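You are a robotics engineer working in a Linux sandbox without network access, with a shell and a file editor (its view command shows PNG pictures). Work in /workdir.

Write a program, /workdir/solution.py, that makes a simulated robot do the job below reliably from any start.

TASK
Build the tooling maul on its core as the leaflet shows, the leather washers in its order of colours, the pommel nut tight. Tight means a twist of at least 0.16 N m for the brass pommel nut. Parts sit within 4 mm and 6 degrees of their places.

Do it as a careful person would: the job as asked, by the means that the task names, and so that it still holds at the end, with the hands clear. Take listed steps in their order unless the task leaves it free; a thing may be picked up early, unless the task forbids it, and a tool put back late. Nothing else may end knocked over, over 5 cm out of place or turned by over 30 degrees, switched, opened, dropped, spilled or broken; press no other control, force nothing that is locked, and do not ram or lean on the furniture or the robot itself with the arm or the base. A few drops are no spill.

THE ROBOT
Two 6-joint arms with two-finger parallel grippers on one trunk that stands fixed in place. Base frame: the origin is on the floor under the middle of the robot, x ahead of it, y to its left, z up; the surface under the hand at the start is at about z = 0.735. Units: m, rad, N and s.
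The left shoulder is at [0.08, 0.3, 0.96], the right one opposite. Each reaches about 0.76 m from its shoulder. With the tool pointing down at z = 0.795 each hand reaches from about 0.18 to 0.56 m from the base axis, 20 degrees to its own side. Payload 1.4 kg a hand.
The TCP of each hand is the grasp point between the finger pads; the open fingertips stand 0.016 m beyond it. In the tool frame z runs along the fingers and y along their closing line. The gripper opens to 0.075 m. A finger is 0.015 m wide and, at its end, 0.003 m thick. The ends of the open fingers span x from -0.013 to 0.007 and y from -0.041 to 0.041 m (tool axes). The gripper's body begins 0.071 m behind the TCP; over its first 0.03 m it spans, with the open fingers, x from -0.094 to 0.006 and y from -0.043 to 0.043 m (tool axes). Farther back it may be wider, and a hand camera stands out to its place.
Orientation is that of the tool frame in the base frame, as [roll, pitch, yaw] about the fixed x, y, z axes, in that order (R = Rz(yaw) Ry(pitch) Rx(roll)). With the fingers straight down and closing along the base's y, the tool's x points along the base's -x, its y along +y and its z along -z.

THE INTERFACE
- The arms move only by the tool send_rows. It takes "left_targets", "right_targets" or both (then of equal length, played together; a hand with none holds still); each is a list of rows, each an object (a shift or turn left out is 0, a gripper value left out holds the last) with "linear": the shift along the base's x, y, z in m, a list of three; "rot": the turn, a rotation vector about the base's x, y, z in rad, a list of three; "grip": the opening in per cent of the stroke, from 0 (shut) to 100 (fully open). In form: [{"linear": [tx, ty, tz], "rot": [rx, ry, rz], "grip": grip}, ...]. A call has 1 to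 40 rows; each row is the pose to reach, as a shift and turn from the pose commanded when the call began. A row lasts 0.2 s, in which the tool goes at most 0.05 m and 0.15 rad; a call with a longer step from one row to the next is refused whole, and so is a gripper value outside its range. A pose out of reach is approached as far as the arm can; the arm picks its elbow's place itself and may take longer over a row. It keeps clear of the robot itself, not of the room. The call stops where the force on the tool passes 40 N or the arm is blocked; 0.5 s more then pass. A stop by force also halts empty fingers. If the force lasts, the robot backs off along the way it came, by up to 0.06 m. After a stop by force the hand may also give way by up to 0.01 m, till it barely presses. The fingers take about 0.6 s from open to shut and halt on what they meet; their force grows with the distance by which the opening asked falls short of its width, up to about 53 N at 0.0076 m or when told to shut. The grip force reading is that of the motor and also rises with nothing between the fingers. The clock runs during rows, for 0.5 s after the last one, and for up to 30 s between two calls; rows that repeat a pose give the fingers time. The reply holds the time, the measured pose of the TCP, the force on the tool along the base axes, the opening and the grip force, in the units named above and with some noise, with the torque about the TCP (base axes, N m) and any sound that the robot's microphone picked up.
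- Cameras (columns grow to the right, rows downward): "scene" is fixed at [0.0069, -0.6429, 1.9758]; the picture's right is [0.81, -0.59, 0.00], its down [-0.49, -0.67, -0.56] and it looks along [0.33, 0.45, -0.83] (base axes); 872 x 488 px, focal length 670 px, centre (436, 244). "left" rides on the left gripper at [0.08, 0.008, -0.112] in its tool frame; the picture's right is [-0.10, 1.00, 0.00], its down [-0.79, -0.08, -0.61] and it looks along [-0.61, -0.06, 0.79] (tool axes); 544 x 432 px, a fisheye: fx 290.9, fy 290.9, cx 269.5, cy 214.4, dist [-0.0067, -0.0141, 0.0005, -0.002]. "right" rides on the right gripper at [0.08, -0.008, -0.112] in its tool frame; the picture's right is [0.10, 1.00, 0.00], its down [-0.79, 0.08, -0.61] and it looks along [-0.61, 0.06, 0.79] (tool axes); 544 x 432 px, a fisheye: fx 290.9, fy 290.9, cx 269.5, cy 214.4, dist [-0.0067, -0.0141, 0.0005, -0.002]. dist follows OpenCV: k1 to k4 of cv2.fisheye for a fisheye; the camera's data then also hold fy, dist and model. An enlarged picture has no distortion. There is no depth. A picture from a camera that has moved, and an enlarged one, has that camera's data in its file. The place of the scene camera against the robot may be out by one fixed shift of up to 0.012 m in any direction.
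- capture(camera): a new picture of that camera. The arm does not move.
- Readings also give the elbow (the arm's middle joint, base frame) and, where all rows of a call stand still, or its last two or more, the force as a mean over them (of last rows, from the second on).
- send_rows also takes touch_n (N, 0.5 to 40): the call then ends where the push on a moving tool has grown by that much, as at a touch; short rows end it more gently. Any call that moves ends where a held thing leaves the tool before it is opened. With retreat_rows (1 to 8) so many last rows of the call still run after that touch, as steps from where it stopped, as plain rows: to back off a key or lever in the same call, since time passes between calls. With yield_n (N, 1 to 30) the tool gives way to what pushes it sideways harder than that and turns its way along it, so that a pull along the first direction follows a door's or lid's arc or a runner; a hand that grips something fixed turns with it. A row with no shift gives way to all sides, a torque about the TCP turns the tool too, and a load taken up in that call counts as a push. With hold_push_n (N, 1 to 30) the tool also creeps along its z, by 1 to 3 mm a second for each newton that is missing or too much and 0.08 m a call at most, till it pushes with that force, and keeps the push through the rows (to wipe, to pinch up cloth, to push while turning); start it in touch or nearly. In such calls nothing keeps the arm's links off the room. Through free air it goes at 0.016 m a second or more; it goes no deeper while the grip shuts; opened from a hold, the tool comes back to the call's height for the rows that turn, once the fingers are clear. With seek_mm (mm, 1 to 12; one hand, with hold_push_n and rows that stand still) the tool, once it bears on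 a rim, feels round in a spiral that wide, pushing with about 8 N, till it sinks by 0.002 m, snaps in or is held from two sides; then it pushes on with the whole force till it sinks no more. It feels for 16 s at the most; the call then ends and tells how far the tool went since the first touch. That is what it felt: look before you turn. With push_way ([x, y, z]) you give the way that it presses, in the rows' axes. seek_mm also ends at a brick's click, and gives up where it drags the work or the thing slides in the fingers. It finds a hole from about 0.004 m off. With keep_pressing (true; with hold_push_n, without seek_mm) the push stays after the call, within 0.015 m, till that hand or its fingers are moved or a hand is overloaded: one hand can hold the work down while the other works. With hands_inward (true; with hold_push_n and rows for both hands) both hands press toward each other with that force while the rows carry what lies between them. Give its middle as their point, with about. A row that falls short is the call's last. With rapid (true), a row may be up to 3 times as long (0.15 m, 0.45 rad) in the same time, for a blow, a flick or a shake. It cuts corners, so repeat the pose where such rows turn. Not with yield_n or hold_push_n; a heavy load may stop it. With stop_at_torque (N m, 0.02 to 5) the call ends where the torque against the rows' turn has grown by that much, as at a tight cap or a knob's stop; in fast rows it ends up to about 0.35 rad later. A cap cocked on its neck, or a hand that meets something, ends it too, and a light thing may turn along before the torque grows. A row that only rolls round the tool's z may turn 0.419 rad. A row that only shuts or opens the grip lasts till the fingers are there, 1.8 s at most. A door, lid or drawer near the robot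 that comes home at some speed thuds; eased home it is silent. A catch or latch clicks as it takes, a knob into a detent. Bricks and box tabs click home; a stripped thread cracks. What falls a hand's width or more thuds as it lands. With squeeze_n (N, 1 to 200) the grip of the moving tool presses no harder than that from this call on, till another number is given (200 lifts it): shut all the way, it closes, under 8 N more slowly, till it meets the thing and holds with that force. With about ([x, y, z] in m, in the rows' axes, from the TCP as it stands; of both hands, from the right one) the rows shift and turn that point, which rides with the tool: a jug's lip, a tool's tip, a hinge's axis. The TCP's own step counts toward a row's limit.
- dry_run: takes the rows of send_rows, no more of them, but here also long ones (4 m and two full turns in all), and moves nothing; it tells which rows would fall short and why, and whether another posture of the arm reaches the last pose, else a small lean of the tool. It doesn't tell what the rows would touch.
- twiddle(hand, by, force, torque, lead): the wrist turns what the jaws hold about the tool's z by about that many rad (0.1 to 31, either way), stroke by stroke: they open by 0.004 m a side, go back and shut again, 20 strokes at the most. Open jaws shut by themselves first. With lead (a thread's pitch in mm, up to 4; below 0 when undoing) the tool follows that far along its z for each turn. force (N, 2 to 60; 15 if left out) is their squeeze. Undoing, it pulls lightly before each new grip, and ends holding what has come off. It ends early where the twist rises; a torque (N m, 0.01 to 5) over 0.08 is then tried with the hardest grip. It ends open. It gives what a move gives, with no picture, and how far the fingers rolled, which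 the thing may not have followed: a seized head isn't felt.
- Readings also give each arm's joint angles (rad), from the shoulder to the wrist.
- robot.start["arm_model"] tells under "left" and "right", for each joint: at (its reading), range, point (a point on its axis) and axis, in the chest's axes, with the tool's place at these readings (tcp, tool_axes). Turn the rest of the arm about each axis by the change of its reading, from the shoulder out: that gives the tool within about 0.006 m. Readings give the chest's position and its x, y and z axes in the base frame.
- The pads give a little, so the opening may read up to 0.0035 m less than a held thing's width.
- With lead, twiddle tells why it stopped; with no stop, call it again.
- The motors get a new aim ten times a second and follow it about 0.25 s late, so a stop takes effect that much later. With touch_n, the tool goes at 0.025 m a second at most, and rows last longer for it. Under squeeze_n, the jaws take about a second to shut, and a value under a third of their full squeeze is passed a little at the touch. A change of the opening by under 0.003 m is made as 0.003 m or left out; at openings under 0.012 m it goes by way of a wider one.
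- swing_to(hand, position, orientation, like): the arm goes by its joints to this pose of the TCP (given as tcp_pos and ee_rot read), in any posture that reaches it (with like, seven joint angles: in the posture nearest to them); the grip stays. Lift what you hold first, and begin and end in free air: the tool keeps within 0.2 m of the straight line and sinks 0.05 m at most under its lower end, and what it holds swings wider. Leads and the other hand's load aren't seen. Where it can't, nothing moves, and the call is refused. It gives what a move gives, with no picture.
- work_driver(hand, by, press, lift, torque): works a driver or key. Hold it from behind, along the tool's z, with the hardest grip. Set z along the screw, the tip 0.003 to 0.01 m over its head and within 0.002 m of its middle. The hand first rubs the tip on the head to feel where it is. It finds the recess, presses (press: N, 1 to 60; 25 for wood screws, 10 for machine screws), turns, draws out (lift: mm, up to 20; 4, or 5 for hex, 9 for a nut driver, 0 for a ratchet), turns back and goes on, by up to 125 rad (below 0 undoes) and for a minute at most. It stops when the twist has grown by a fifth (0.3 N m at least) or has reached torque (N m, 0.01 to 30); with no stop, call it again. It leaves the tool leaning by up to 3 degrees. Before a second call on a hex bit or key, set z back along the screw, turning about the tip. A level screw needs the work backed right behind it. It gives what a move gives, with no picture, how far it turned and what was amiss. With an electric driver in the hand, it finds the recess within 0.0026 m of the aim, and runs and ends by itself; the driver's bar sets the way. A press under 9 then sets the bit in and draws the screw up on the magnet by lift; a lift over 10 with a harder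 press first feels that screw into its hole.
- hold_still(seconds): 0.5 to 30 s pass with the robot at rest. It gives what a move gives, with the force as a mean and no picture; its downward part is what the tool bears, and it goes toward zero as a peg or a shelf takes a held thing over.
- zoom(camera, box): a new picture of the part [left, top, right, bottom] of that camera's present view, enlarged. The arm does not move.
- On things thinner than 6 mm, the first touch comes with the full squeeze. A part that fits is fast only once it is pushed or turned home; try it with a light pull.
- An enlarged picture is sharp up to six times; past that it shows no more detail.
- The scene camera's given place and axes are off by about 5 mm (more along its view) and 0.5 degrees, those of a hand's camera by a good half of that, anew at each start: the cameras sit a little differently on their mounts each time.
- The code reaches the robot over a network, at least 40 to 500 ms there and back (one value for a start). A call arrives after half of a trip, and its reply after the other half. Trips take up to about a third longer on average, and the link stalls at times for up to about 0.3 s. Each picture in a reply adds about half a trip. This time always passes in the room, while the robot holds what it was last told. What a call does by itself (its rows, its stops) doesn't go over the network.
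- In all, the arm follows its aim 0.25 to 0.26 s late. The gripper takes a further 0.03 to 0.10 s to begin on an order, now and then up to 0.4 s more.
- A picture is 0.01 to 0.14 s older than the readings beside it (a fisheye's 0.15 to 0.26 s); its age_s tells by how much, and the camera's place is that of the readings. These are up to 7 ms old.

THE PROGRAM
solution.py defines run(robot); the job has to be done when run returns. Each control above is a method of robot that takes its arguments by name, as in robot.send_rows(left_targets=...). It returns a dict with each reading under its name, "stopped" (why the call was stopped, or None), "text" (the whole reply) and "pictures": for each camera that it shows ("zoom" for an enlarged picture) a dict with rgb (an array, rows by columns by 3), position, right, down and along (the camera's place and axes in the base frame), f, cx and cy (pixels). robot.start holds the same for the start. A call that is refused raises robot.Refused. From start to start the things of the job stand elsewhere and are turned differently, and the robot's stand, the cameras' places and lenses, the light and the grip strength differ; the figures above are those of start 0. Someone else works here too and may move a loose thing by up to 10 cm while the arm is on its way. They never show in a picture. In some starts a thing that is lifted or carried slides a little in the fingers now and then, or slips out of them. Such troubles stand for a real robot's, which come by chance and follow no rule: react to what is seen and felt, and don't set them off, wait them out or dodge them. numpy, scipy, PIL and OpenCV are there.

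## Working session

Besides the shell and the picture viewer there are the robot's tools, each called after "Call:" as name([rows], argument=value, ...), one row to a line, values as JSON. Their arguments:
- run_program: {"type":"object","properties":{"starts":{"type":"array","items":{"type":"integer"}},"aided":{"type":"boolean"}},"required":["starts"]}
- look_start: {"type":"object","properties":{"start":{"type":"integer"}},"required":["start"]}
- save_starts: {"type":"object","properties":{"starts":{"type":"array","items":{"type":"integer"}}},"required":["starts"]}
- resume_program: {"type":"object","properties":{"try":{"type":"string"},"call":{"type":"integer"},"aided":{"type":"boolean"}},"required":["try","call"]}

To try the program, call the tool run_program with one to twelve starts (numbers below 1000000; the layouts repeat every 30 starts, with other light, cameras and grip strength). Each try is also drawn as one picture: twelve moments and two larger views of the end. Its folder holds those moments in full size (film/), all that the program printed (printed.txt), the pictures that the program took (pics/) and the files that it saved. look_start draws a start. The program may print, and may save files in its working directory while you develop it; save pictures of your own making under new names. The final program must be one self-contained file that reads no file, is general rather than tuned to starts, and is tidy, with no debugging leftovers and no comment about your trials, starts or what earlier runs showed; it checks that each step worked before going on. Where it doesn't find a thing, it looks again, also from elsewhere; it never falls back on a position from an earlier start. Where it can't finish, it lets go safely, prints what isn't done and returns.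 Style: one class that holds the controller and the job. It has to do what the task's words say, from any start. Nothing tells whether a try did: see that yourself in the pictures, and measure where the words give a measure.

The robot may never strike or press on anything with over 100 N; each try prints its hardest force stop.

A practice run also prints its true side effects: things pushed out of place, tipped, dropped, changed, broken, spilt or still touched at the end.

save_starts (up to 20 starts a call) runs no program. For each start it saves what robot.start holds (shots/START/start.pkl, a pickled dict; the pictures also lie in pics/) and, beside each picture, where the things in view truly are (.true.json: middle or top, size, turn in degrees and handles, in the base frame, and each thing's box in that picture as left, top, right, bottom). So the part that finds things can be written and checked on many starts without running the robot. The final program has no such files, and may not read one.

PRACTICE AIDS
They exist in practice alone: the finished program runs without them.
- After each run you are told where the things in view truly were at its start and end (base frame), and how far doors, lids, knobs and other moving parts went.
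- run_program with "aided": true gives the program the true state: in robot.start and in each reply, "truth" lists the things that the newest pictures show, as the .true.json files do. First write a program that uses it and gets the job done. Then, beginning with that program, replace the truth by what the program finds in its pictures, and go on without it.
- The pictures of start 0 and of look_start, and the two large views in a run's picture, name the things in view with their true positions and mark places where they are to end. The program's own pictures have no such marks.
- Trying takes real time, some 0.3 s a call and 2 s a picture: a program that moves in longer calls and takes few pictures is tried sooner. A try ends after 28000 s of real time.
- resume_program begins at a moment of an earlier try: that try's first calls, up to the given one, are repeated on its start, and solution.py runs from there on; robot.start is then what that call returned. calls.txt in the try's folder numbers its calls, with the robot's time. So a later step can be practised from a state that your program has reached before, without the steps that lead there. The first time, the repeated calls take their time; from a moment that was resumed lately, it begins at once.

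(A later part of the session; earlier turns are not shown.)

View /workdir/tmp/m0.png

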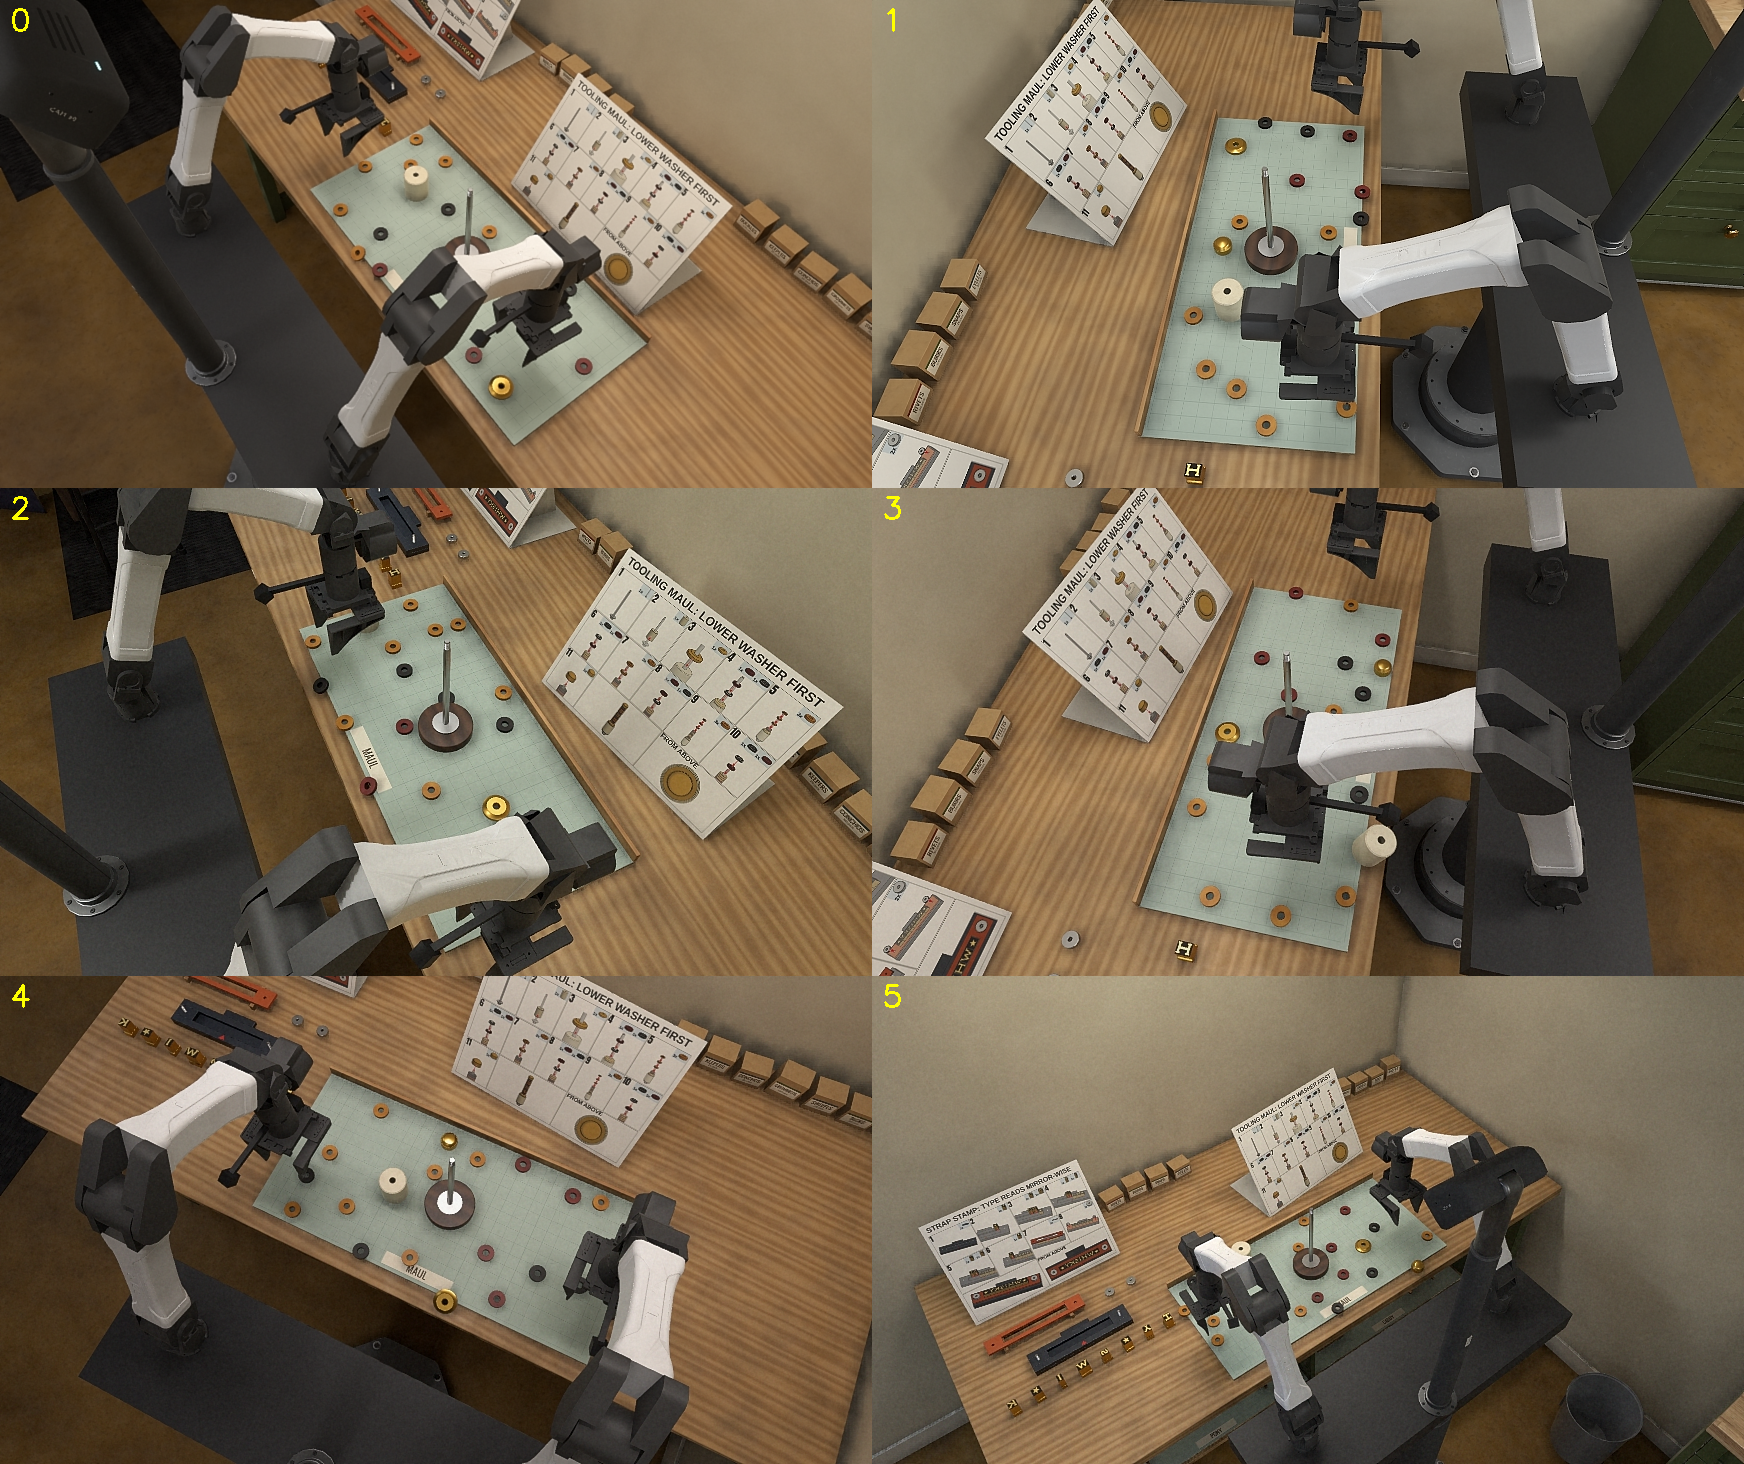

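View /workdir/tmp/m1.png

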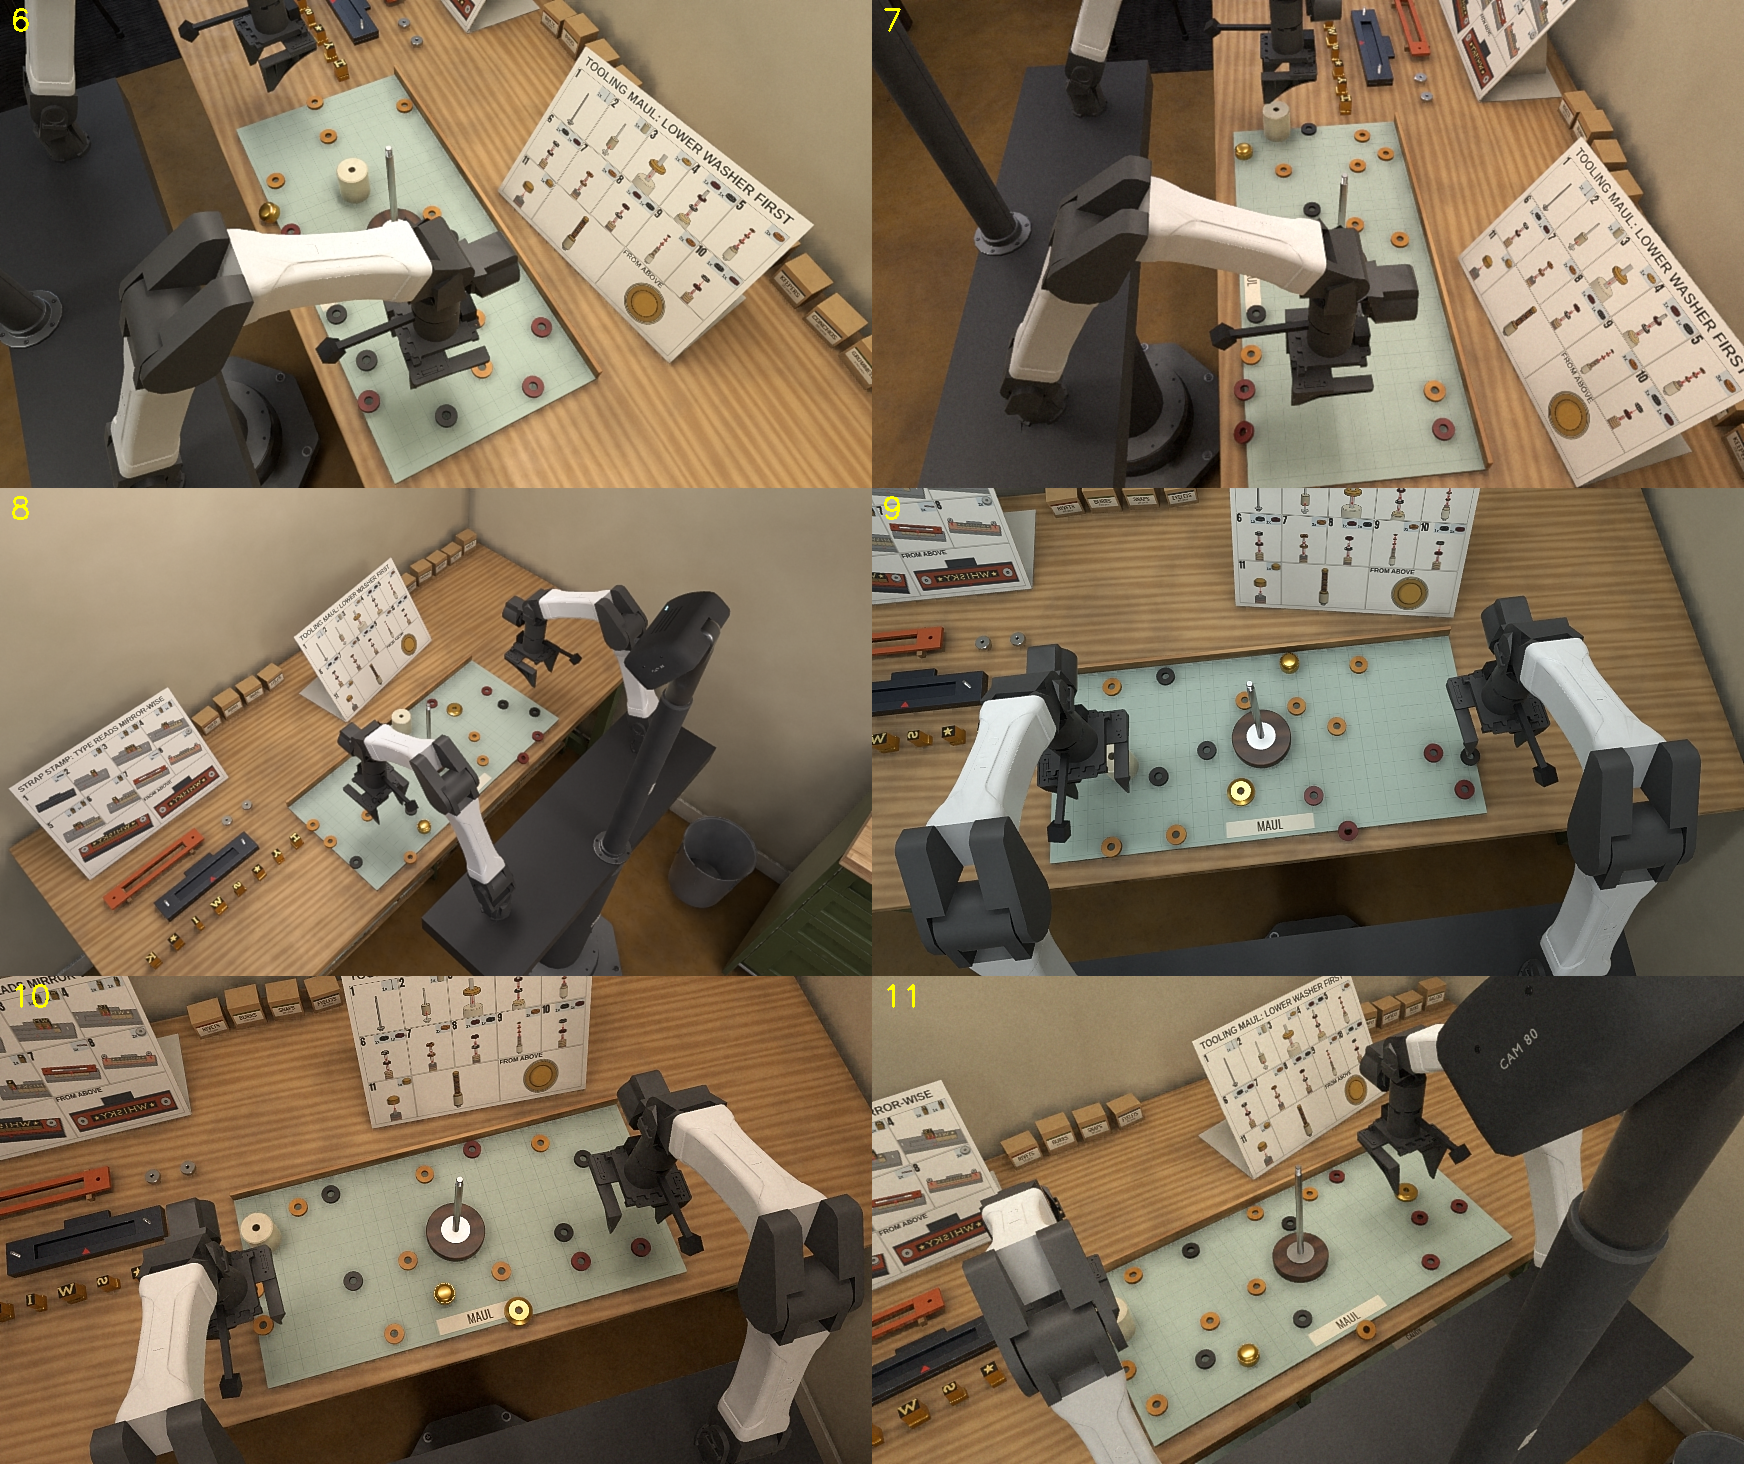

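View /workdir/tmp/m2.png

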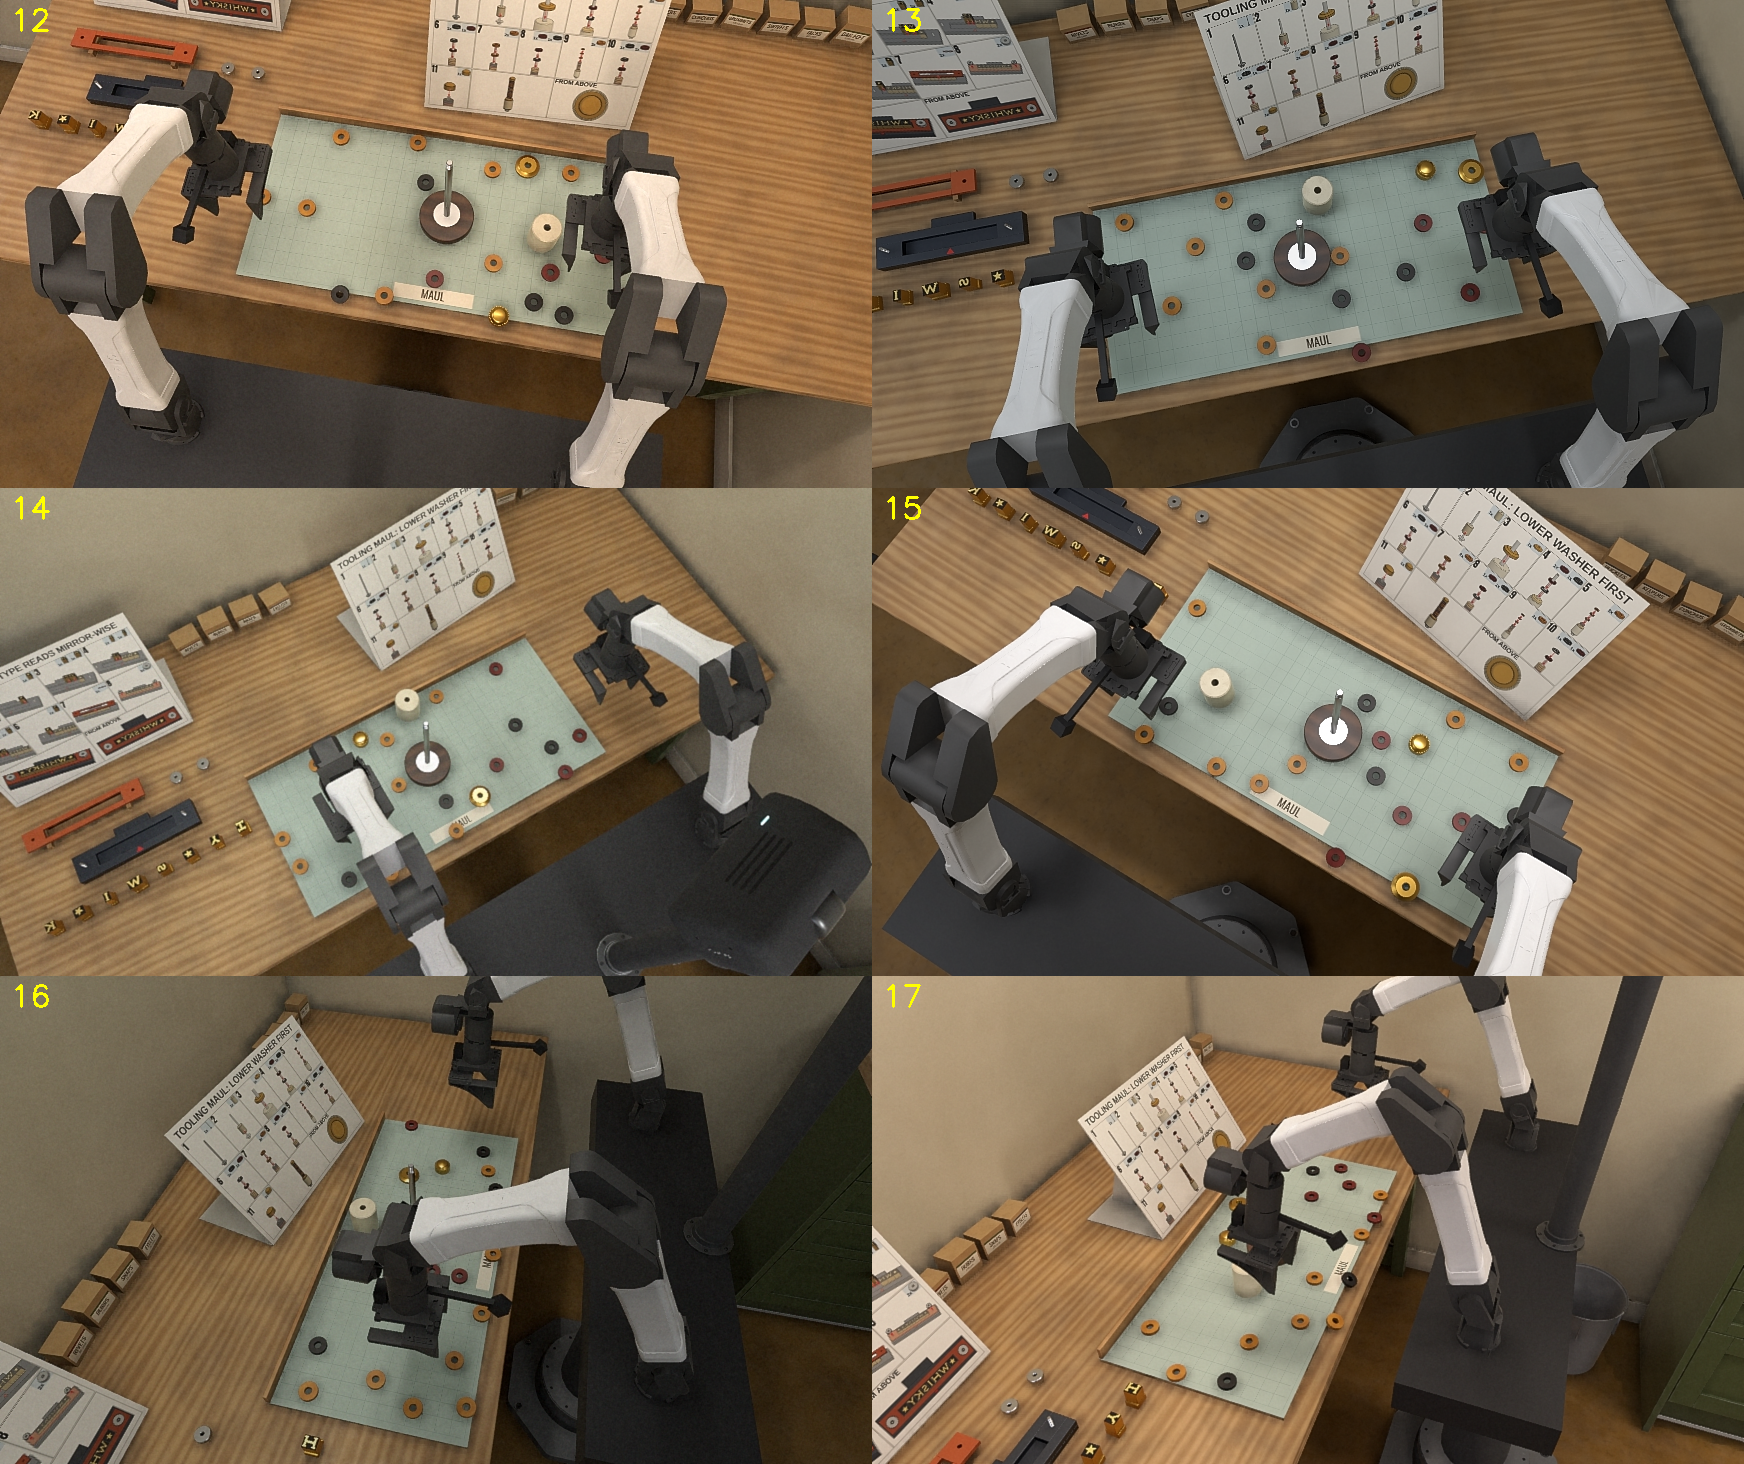

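View /workdir/tmp/m3.png

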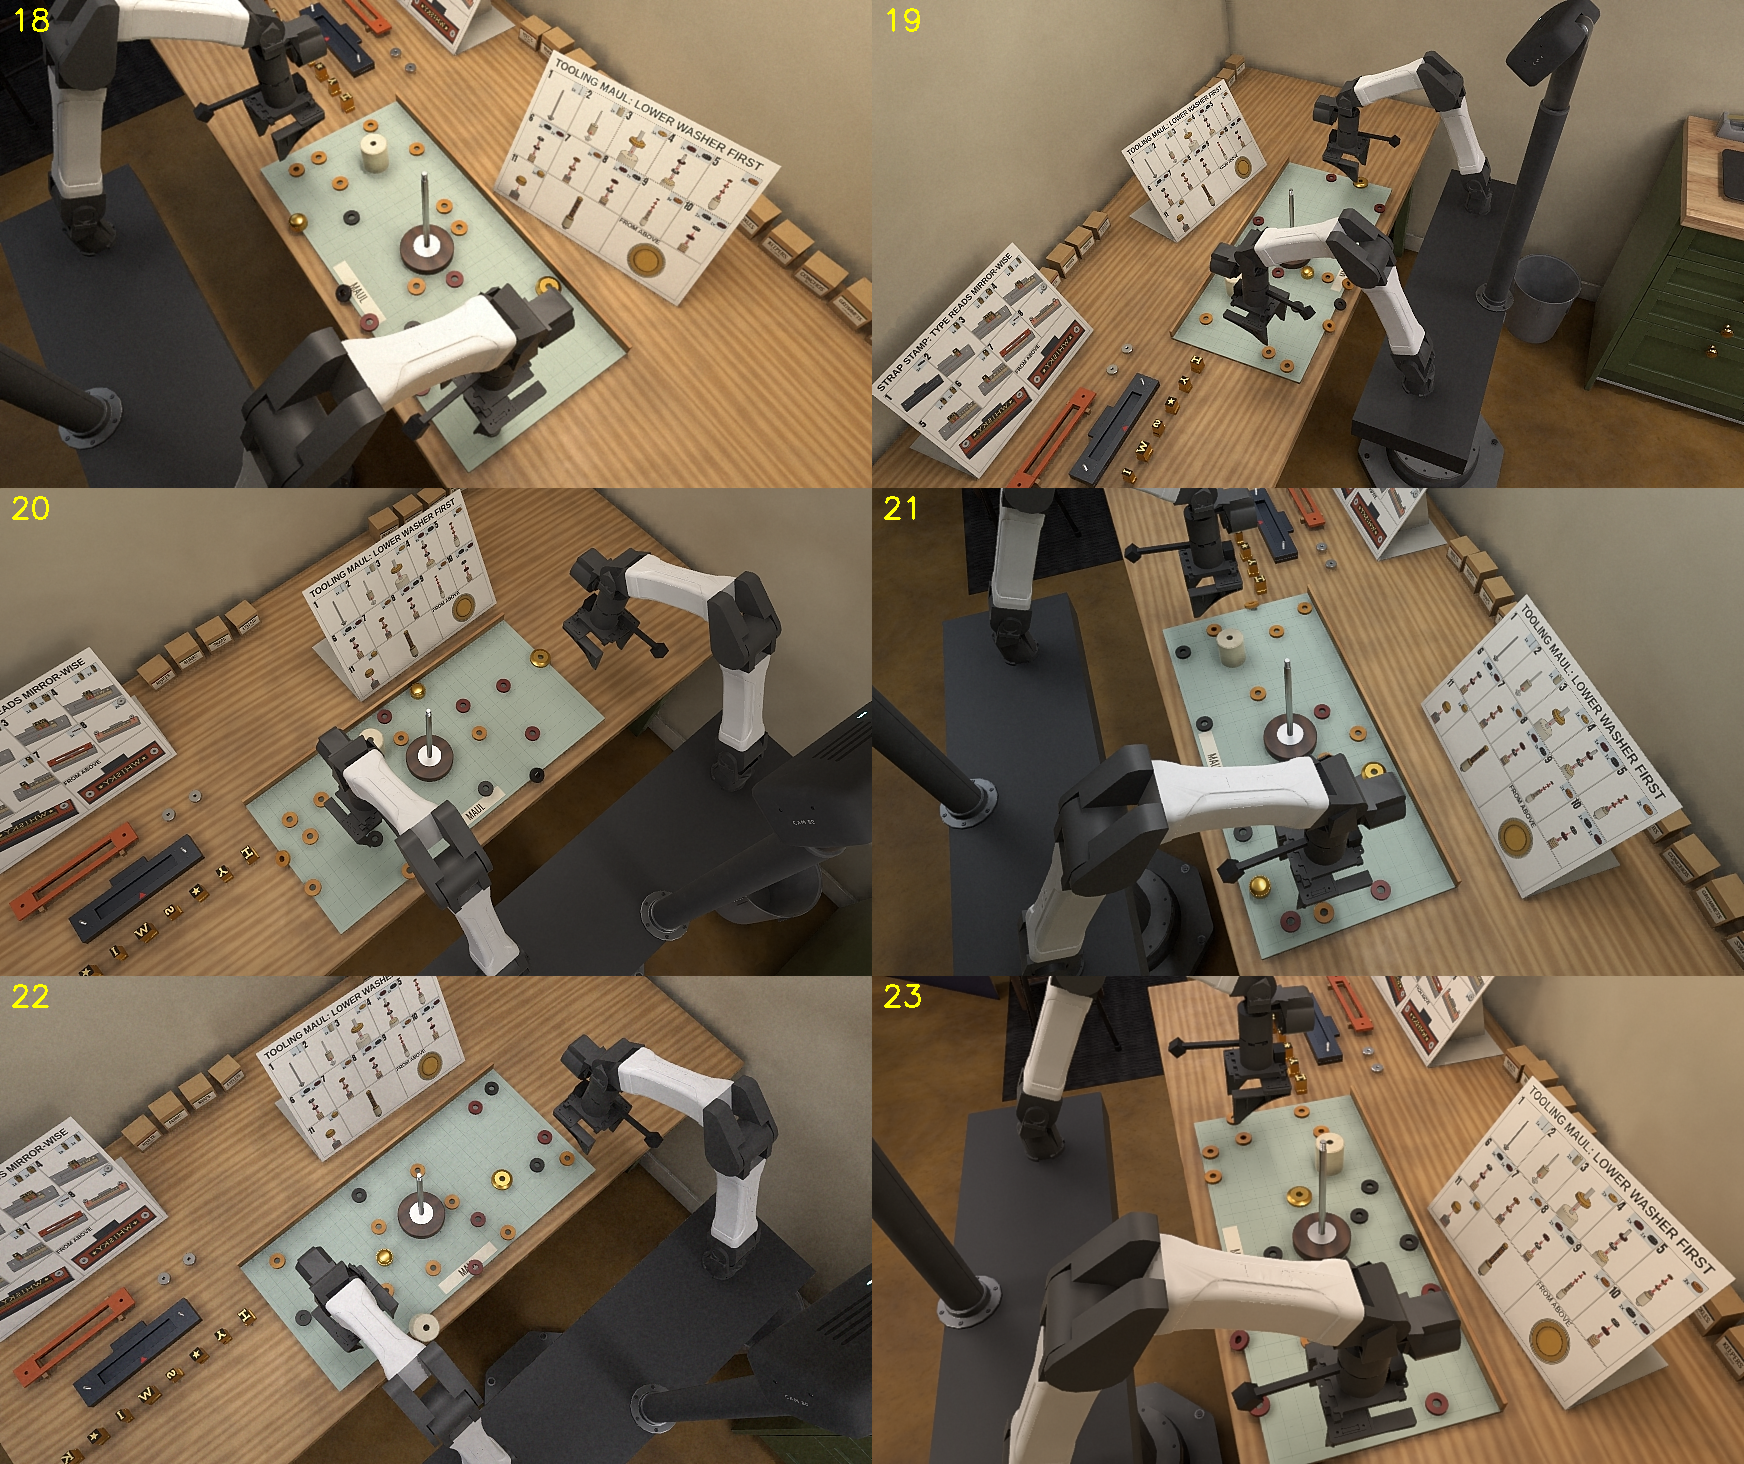

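View /workdir/tmp/m4.png

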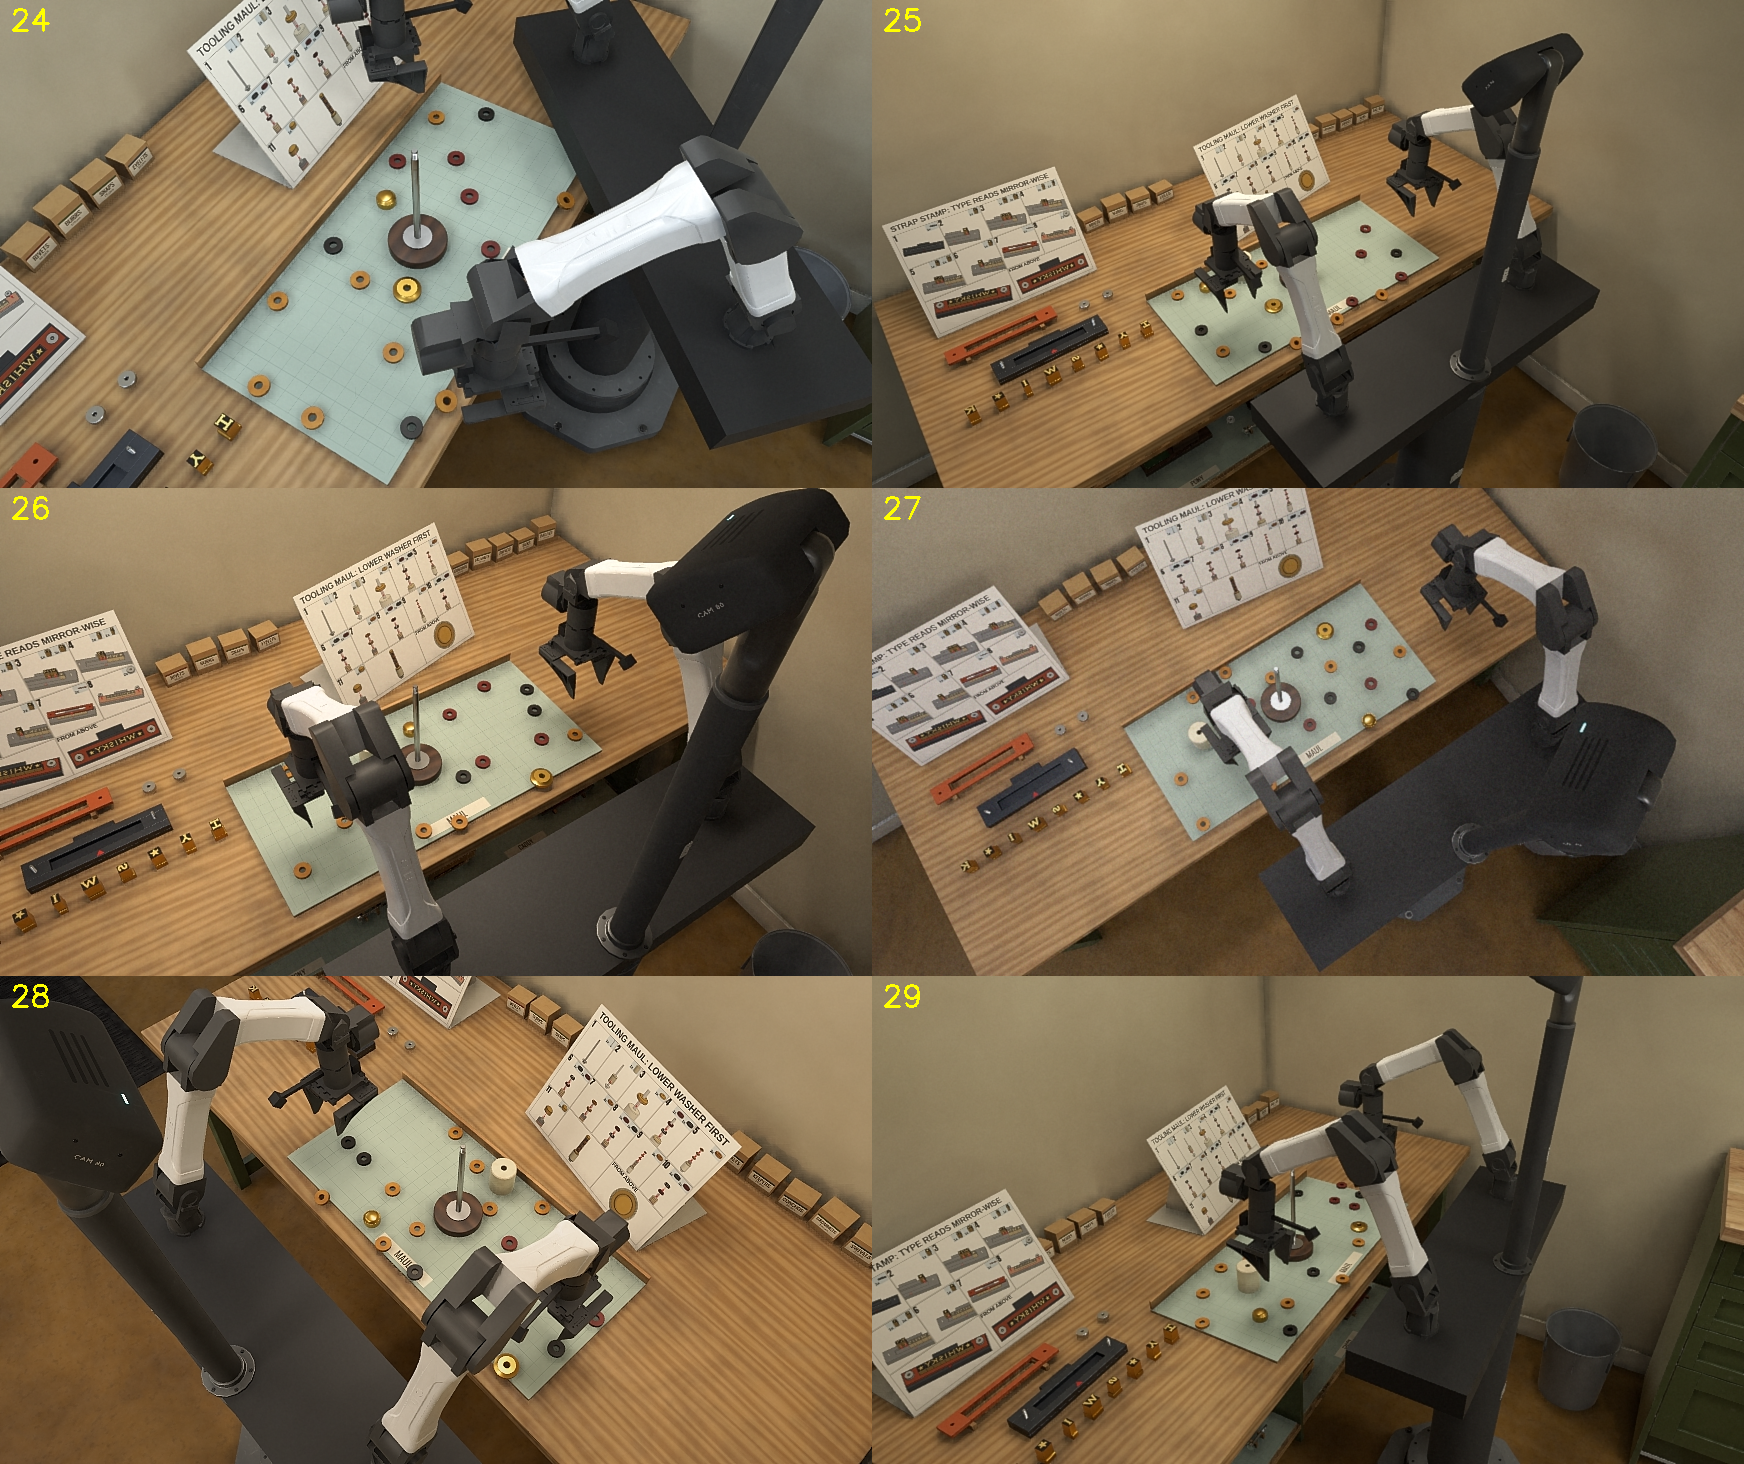

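```bash
cd /workdir; cat > tmp/truth.py <<'E'
import json,glob,collections, numpy as np
names=collections.Counter()
for s in range(30):
    T={}
    for f in glob.glob(f'shots/{s}/pics/*.true.json'):
        for t in json.load(open(f))['things']:
            T[(t['name'],tuple(t['centre']))]=t
    c=collections.Counter(k[0] for k in T)
    names+=c
    P=np.array([t['centre'] for t in T.values() if 'washer' in t['name']])
    print(s,[c[n+' leather washer'] for n in('tan','black','burgundy')], P.min(0),P.max(0), [(t['name'][:12],t['tilt'],t['centre']) for t in T.values() if t.get('tilt',0)>0])
    for t in T.values():
        if 'washer' not in t['name'] and s<3: print('    ',t)
print(names)
E
python3 tmp/truth.py
cat > solution.py <<'E'
import numpy as np, cv2
def run(robot):
    r=robot.zoom(camera='scene',box=[490,40,820,370])
    print(r['text'])
    r=robot.zoom(camera='scene',box=[510,50,680,200])
    r=robot.zoom(camera='scene',box=[650,120,820,270])
    r=robot.zoom(camera='scene',box=[495,120,660,270])
    r=robot.zoom(camera='scene',box=[600,210,770,360])
    r=robot.zoom(camera='scene',box=[330,130,450,250])
    print({k:v for k,v in r['pictures']['zoom'].items() if k!='rgb'}, r['pictures']['zoom']['rgb'].shape)
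    print(robot.start.get('truth'))
    print([m for m in dir(robot)])
E
```

```text
0 [8, 3, 3] [ 0.314 -0.375  0.744] [0.626 0.304 0.748] [('tan leather ', 21, [0.314, -0.053, 0.744]), ('tan leather ', 28, [0.32, 0.109, 0.746])]
     {'name': 'cream maul head', 'centre': [0.519, 0.17, 0.777], 'size': [0.055, 0.054, 0.066], 'yaw': -71.0, 'tilt': 0, 'foot_top_z': [0.744, 0.81], 'box': [128, 202, 175, 256]}
     {'name': 'brass guard', 'centre': [0.375, -0.313, 0.75], 'size': [0.048, 0.048, 0.012], 'yaw': -64.0, 'tilt': 0, 'foot_top_z': [0.744, 0.756]}
1 [8, 3, 3] [ 0.363 -0.349  0.744] [0.675 0.345 0.748] [('burgundy lea', 20, [0.363, -0.004, 0.744])]
     {'name': 'cream maul head', 'centre': [0.61, 0.137, 0.777], 'size': [0.055, 0.054, 0.066], 'yaw': -90.0, 'tilt': 0, 'foot_top_z': [0.744, 0.81]}
     {'name': 'brass guard', 'centre': [0.661, -0.269, 0.75], 'size': [0.048, 0.048, 0.012], 'yaw': -62.0, 'tilt': 0, 'foot_top_z': [0.744, 0.756], 'box': [9, 266, 27, 285]}
2 [8, 3, 3] [ 0.368 -0.163  0.745] [0.69  0.439 0.748] [('burgundy lea', 31, [0.372, 0.052, 0.747]), ('black leathe', 25, [0.368, 0.307, 0.745])]
     {'name': 'cream maul head', 'centre': [0.513, 0.428, 0.777], 'size': [0.055, 0.054, 0.066], 'yaw': -59.0, 'tilt': 0, 'foot_top_z': [0.744, 0.81], 'box': [375, 193, 432, 250]}
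     {'name': 'brass guard', 'centre': [0.558, -0.082, 0.75], 'size': [0.048, 0.048, 0.012], 'yaw': -172.0, 'tilt': 0, 'foot_top_z': [0.744, 0.756], 'box': [28, 233, 52, 259]}
3 [8, 3, 3] [ 0.342 -0.296  0.748] [0.628 0.396 0.748] [('cream maul h', 16, [0.311, 0.259, 0.774])]
4 [8, 3, 3] [ 0.336 -0.294  0.748] [0.647 0.306 0.748] [('brass guard', 18, [0.317, -0.069, 0.748])]
5 [8, 3, 3] [ 0.338 -0.386  0.748] [0.647 0.326 0.748] []
6 [8, 3, 3] [ 0.34  -0.381  0.748] [0.647 0.32  0.748] []
7 [8, 3, 3] [ 0.322 -0.35   0.747] [0.633 0.315 0.748] [('burgundy lea', 31, [0.322, -0.325, 0.747])]
8 [8, 3, 3] [ 0.326 -0.245  0.748] [0.635 0.418 0.748] []
9 [8, 3, 3] [ 0.322 -0.303  0.747] [0.643 0.372 0.748] [('burgundy lea', 30, [0.322, -0.072, 0.747])]
10 [8, 3, 3] [ 0.356 -0.407  0.748] [0.648 0.318 0.748] []
11 [8, 3, 3] [ 0.264 -0.426  0.744] [0.592 0.266 0.748] [('tan leather ', 20, [0.264, -0.107, 0.744])]
12 [8, 3, 3] [ 0.32  -0.397  0.746] [0.648 0.316 0.748] [('black leathe', 26, [0.32, 0.126, 0.746])]
13 [8, 3, 3] [ 0.358 -0.337  0.748] [0.638 0.349 0.748] []
14 [8, 3, 3] [ 0.327 -0.231  0.748] [0.636 0.464 0.748] []
15 [8, 3, 3] [ 0.363 -0.344  0.744] [0.684 0.349 0.748] [('burgundy lea', 18, [0.363, -0.105, 0.744])]
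16 [8, 3, 3] [ 0.338 -0.298  0.748] [0.622 0.395 0.748] []
17 [8, 3, 3] [ 0.313 -0.221  0.744] [0.625 0.46  0.748] [('tan leather ', 19, [0.313, 0.251, 0.744])]
18 [8, 3, 3] [ 0.373 -0.327  0.747] [0.675 0.342 0.748] [('black leathe', 34, [0.373, 0.021, 0.747])]
19 [8, 3, 3] [ 0.318 -0.31   0.745] [0.644 0.299 0.748] [('black leathe', 23, [0.318, 0.072, 0.745]), ('tan leather ', 27, [0.32, 0.148, 0.746]), ('tan leather ', 31, [0.322, 0.001, 0.747])]
20 [8, 3, 3] [ 0.323 -0.139  0.747] [0.644 0.479 0.748] [('tan leather ', 33, [0.522, 0.479, 0.747]), ('black leathe', 32, [0.323, -0.048, 0.747])]
21 [8, 3, 3] [ 0.351 -0.329  0.747] [0.644 0.38  0.748] [('tan leather ', 31, [0.534, 0.38, 0.747])]
22 [8, 3, 3] [ 0.397 -0.28   0.748] [0.677 0.39  0.748] [('cream maul h', 14, [0.358, 0.215, 0.774])]
23 [8, 3, 3] [ 0.321 -0.214  0.746] [0.646 0.412 0.748] [('burgundy lea', 28, [0.321, -0.101, 0.746])]
24 [8, 3, 3] [ 0.181 -0.31   0.745] [0.761 0.285 0.748] [('tan leather ', 21, [0.491, 0.257, 0.745]), ('tan leather ', 22, [0.181, -0.054, 0.745])]
25 [8, 3, 3] [ 0.313 -0.228  0.744] [0.634 0.368 0.748] [('tan leather ', 21, [0.316, 0.071, 0.745]), ('tan leather ', 19, [0.313, -0.08, 0.744]), ('tan leather ', 20, [0.314, 0.203, 0.744])]
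26 [8, 3, 3] [ 0.331 -0.286  0.748] [0.639 0.374 0.748] []
27 [8, 3, 3] [ 0.337 -0.181  0.748] [0.65  0.484 0.748] []
28 [8, 3, 3] [ 0.316 -0.343  0.745] [0.646 0.312 0.748] [('tan leather ', 22, [0.316, 0.237, 0.745])]
29 [8, 3, 3] [ 0.33  -0.308  0.748] [0.62  0.41  0.748] []
Counter({'tan leather washer': 240, 'black leather washer': 90, 'burgundy leather washer': 90, 'cream maul head': 30, 'brass guard': 30})
```

Call:
run_program(starts=[6], aided=true)

```text
start 6: the program ran to its end; ended at 1 s after 6 calls; force stops 0; side effects: none; picture: runs/004_start6/film.png
truly, at the start (base frame, m): cream maul head middle [0.476, 0.082, 0.777], turned -59.0 degrees; brass guard middle [0.624, -0.181, 0.75], turned 149.0 degrees; black leather washer middle [0.351, -0.134, 0.748], turned -22.0 degrees; burgundy leather washer middle [0.573, -0.381, 0.748], turned 137.0 degrees; tan leather washer middle [0.489, 0.32, 0.748], turned 23.0 degrees; tan leather washer middle [0.548, -0.242, 0.748], turned 158.0 degrees; tan leather washer middle [0.478, -0.123, 0.748], turned -13.0 degrees; burgundy leather washer middle [0.34, -0.289, 0.748], turned -103.0 degrees; black leather washer middle [0.582, -0.086, 0.748], turned 132.0 degrees; tan leather washer middle [0.578, -0.028, 0.748], turned 66.0 degrees; tan leather washer middle [0.48, 0.225, 0.748], turned 163.0 degrees; black leather washer middle [0.363, -0.228, 0.748], turned -142.0 degrees; burgundy leather washer middle [0.637, -0.303, 0.748], turned 179.0 degrees; tan leather washer middle [0.647, 0.232, 0.748], turned 178.0 degrees; tan leather washer middle [0.518, -0.319, 0.748], turned 60.0 degrees; tan leather washer middle [0.353, 0.168, 0.748], turned -48.0 degrees
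truly, at the end (base frame, m): cream maul head middle [0.476, 0.082, 0.777], turned -59.0 degrees; brass guard middle [0.624, -0.181, 0.75], turned 149.0 degrees; black leather washer middle [0.351, -0.134, 0.748], turned -22.0 degrees; burgundy leather washer middle [0.573, -0.381, 0.748], turned 137.0 degrees; tan leather washer middle [0.489, 0.32, 0.748], turned 23.0 degrees; tan leather washer middle [0.548, -0.242, 0.748], turned 158.0 degrees; tan leather washer middle [0.478, -0.123, 0.748], turned -13.0 degrees; burgundy leather washer middle [0.34, -0.289, 0.748], turned -103.0 degrees; black leather washer middle [0.582, -0.086, 0.748], turned 132.0 degrees; tan leather washer middle [0.578, -0.028, 0.748], turned 66.0 degrees; tan leather washer middle [0.48, 0.225, 0.748], turned 163.0 degrees; black leather washer middle [0.363, -0.228, 0.748], turned -142.0 degrees; burgundy leather washer middle [0.637, -0.303, 0.748], turned 179.0 degrees; tan leather washer middle [0.647, 0.232, 0.748], turned 178.0 degrees; tan leather washer middle [0.518, -0.319, 0.748], turned 60.0 degrees; tan leather washer middle [0.353, 0.168, 0.748], turned -48.0 degrees
'yaw': -22.0, 'tilt': 0, 'foot_top_z': [0.744, 0.752]}, {'name': 'burgundy leather washer', 'centre': [0.573, -0.381, 0.748], 'size': [0.034, 0.034, 0.008], 'yaw': 137.0, 'tilt': 0, 'foot_top_z': [0.744, 0.752]}, {'name': 'tan leather washer', 'centre': [0.489, 0.32, 0.748], 'size': [0.034, 0.034, 0.008], 'yaw': 23.0, 'tilt': 0, 'foot_top_z': [0.744, 0.752]}, {'name': 'tan leather washer', 'centre': [0.548, -0.242, 0.748], 'size': [0.034, 0.034, 0.008], 'yaw': 158.0, 'tilt': 0, 'foot_top_z': [0.744, 0.752]}, {'name': 'tan leather washer', 'centre': [0.478, -0.123, 0.748], 'size': [0.034, 0.034, 0.008], 'yaw':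 -13.0, 'tilt': 0, 'foot_top_z': [0.744, 0.752]}, {'name': 'burgundy leather washer', 'centre': [0.34, -0.289, 0.748], 'size': [0.034, 0.034, 0.008], 'yaw': -103.0, 'tilt': 0, 'foot_top_z': [0.744, 0.752]}, {'name': 'black leather washer', 'centre': [0.582, -0.086, 0.748], 'size': [0.034, 0.034, 0.008], 'yaw': 132.0, 'tilt': 0, 'foot_top_z': [0.744, 0.752]}, {'name': 'tan leather washer', 'centre': [0.578, -0.028, 0.748], 'size': [0.034, 0.034, 0.008], 'yaw': 66.0, 'tilt': 0, 'foot_top_z': [0.744, 0.752]}, {'name': 'tan leather washer', 'centre': [0.48, 0.225, 0.748], 'size': [0.034, 0.034, 0.008], 'yaw': 163.0, 'tilt': 0, 'foot_top_z': [0.744, 0.752]}, {'name': 'black leather washer', 'centre': [0.363, -0.228, 0.748], 'size': [0.034, 0.034, 0.008], 'yaw': -142.0, 'tilt': 0, 'foot_top_z': [0.744, 0.752]}, {'name': 'burgundy leather washer', 'centre': [0.637, -0.303, 0.748], 'size': [0.034, 0.034, 0.008], 'yaw': 179.0, 'tilt': 0, 'foot_top_z': [0.744, 0.752]}, {'name': 'tan leather washer', 'centre': [0.647, 0.232, 0.748], 'size': [0.034, 0.034, 0.008], 'yaw': 178.0, 'tilt': 0, 'foot_top_z': [0.744, 0.752]}, {'name': 'tan leather washer', 'centre': [0.518, -0.319, 0.748], 'size': [0.034, 0.034, 0.008], 'yaw': 60.0, 'tilt': 0, 'foot_top_z': [0.744, 0.752]}, {'name': 'tan leather washer', 'centre': [0.353, 0.168, 0.748], 'size': [0.034, 0.034, 0.008], 'yaw': -48.0, 'tilt': 0, 'foot_top_z': [0.744, 0.752]}]
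['Refused', '__class__', '__delattr__', '__dict__', '__dir__', '__doc__', '__eq__', '__firstlineno__', '__format__', '__ge__', '__getattr__', '__getattribute__', '__getstate__', '__gt__', '__hash__', '__init__', '__init_subclass__', '__le__', '__lt__', '__module__', '__ne__', '__new__', '__reduce__', '__reduce_ex__', '__repr__', '__setattr__', '__sizeof__', '__static_attributes__', '__str__', '__subclasshook__', '__weakref__', '_answer', '_n', 'start']
```

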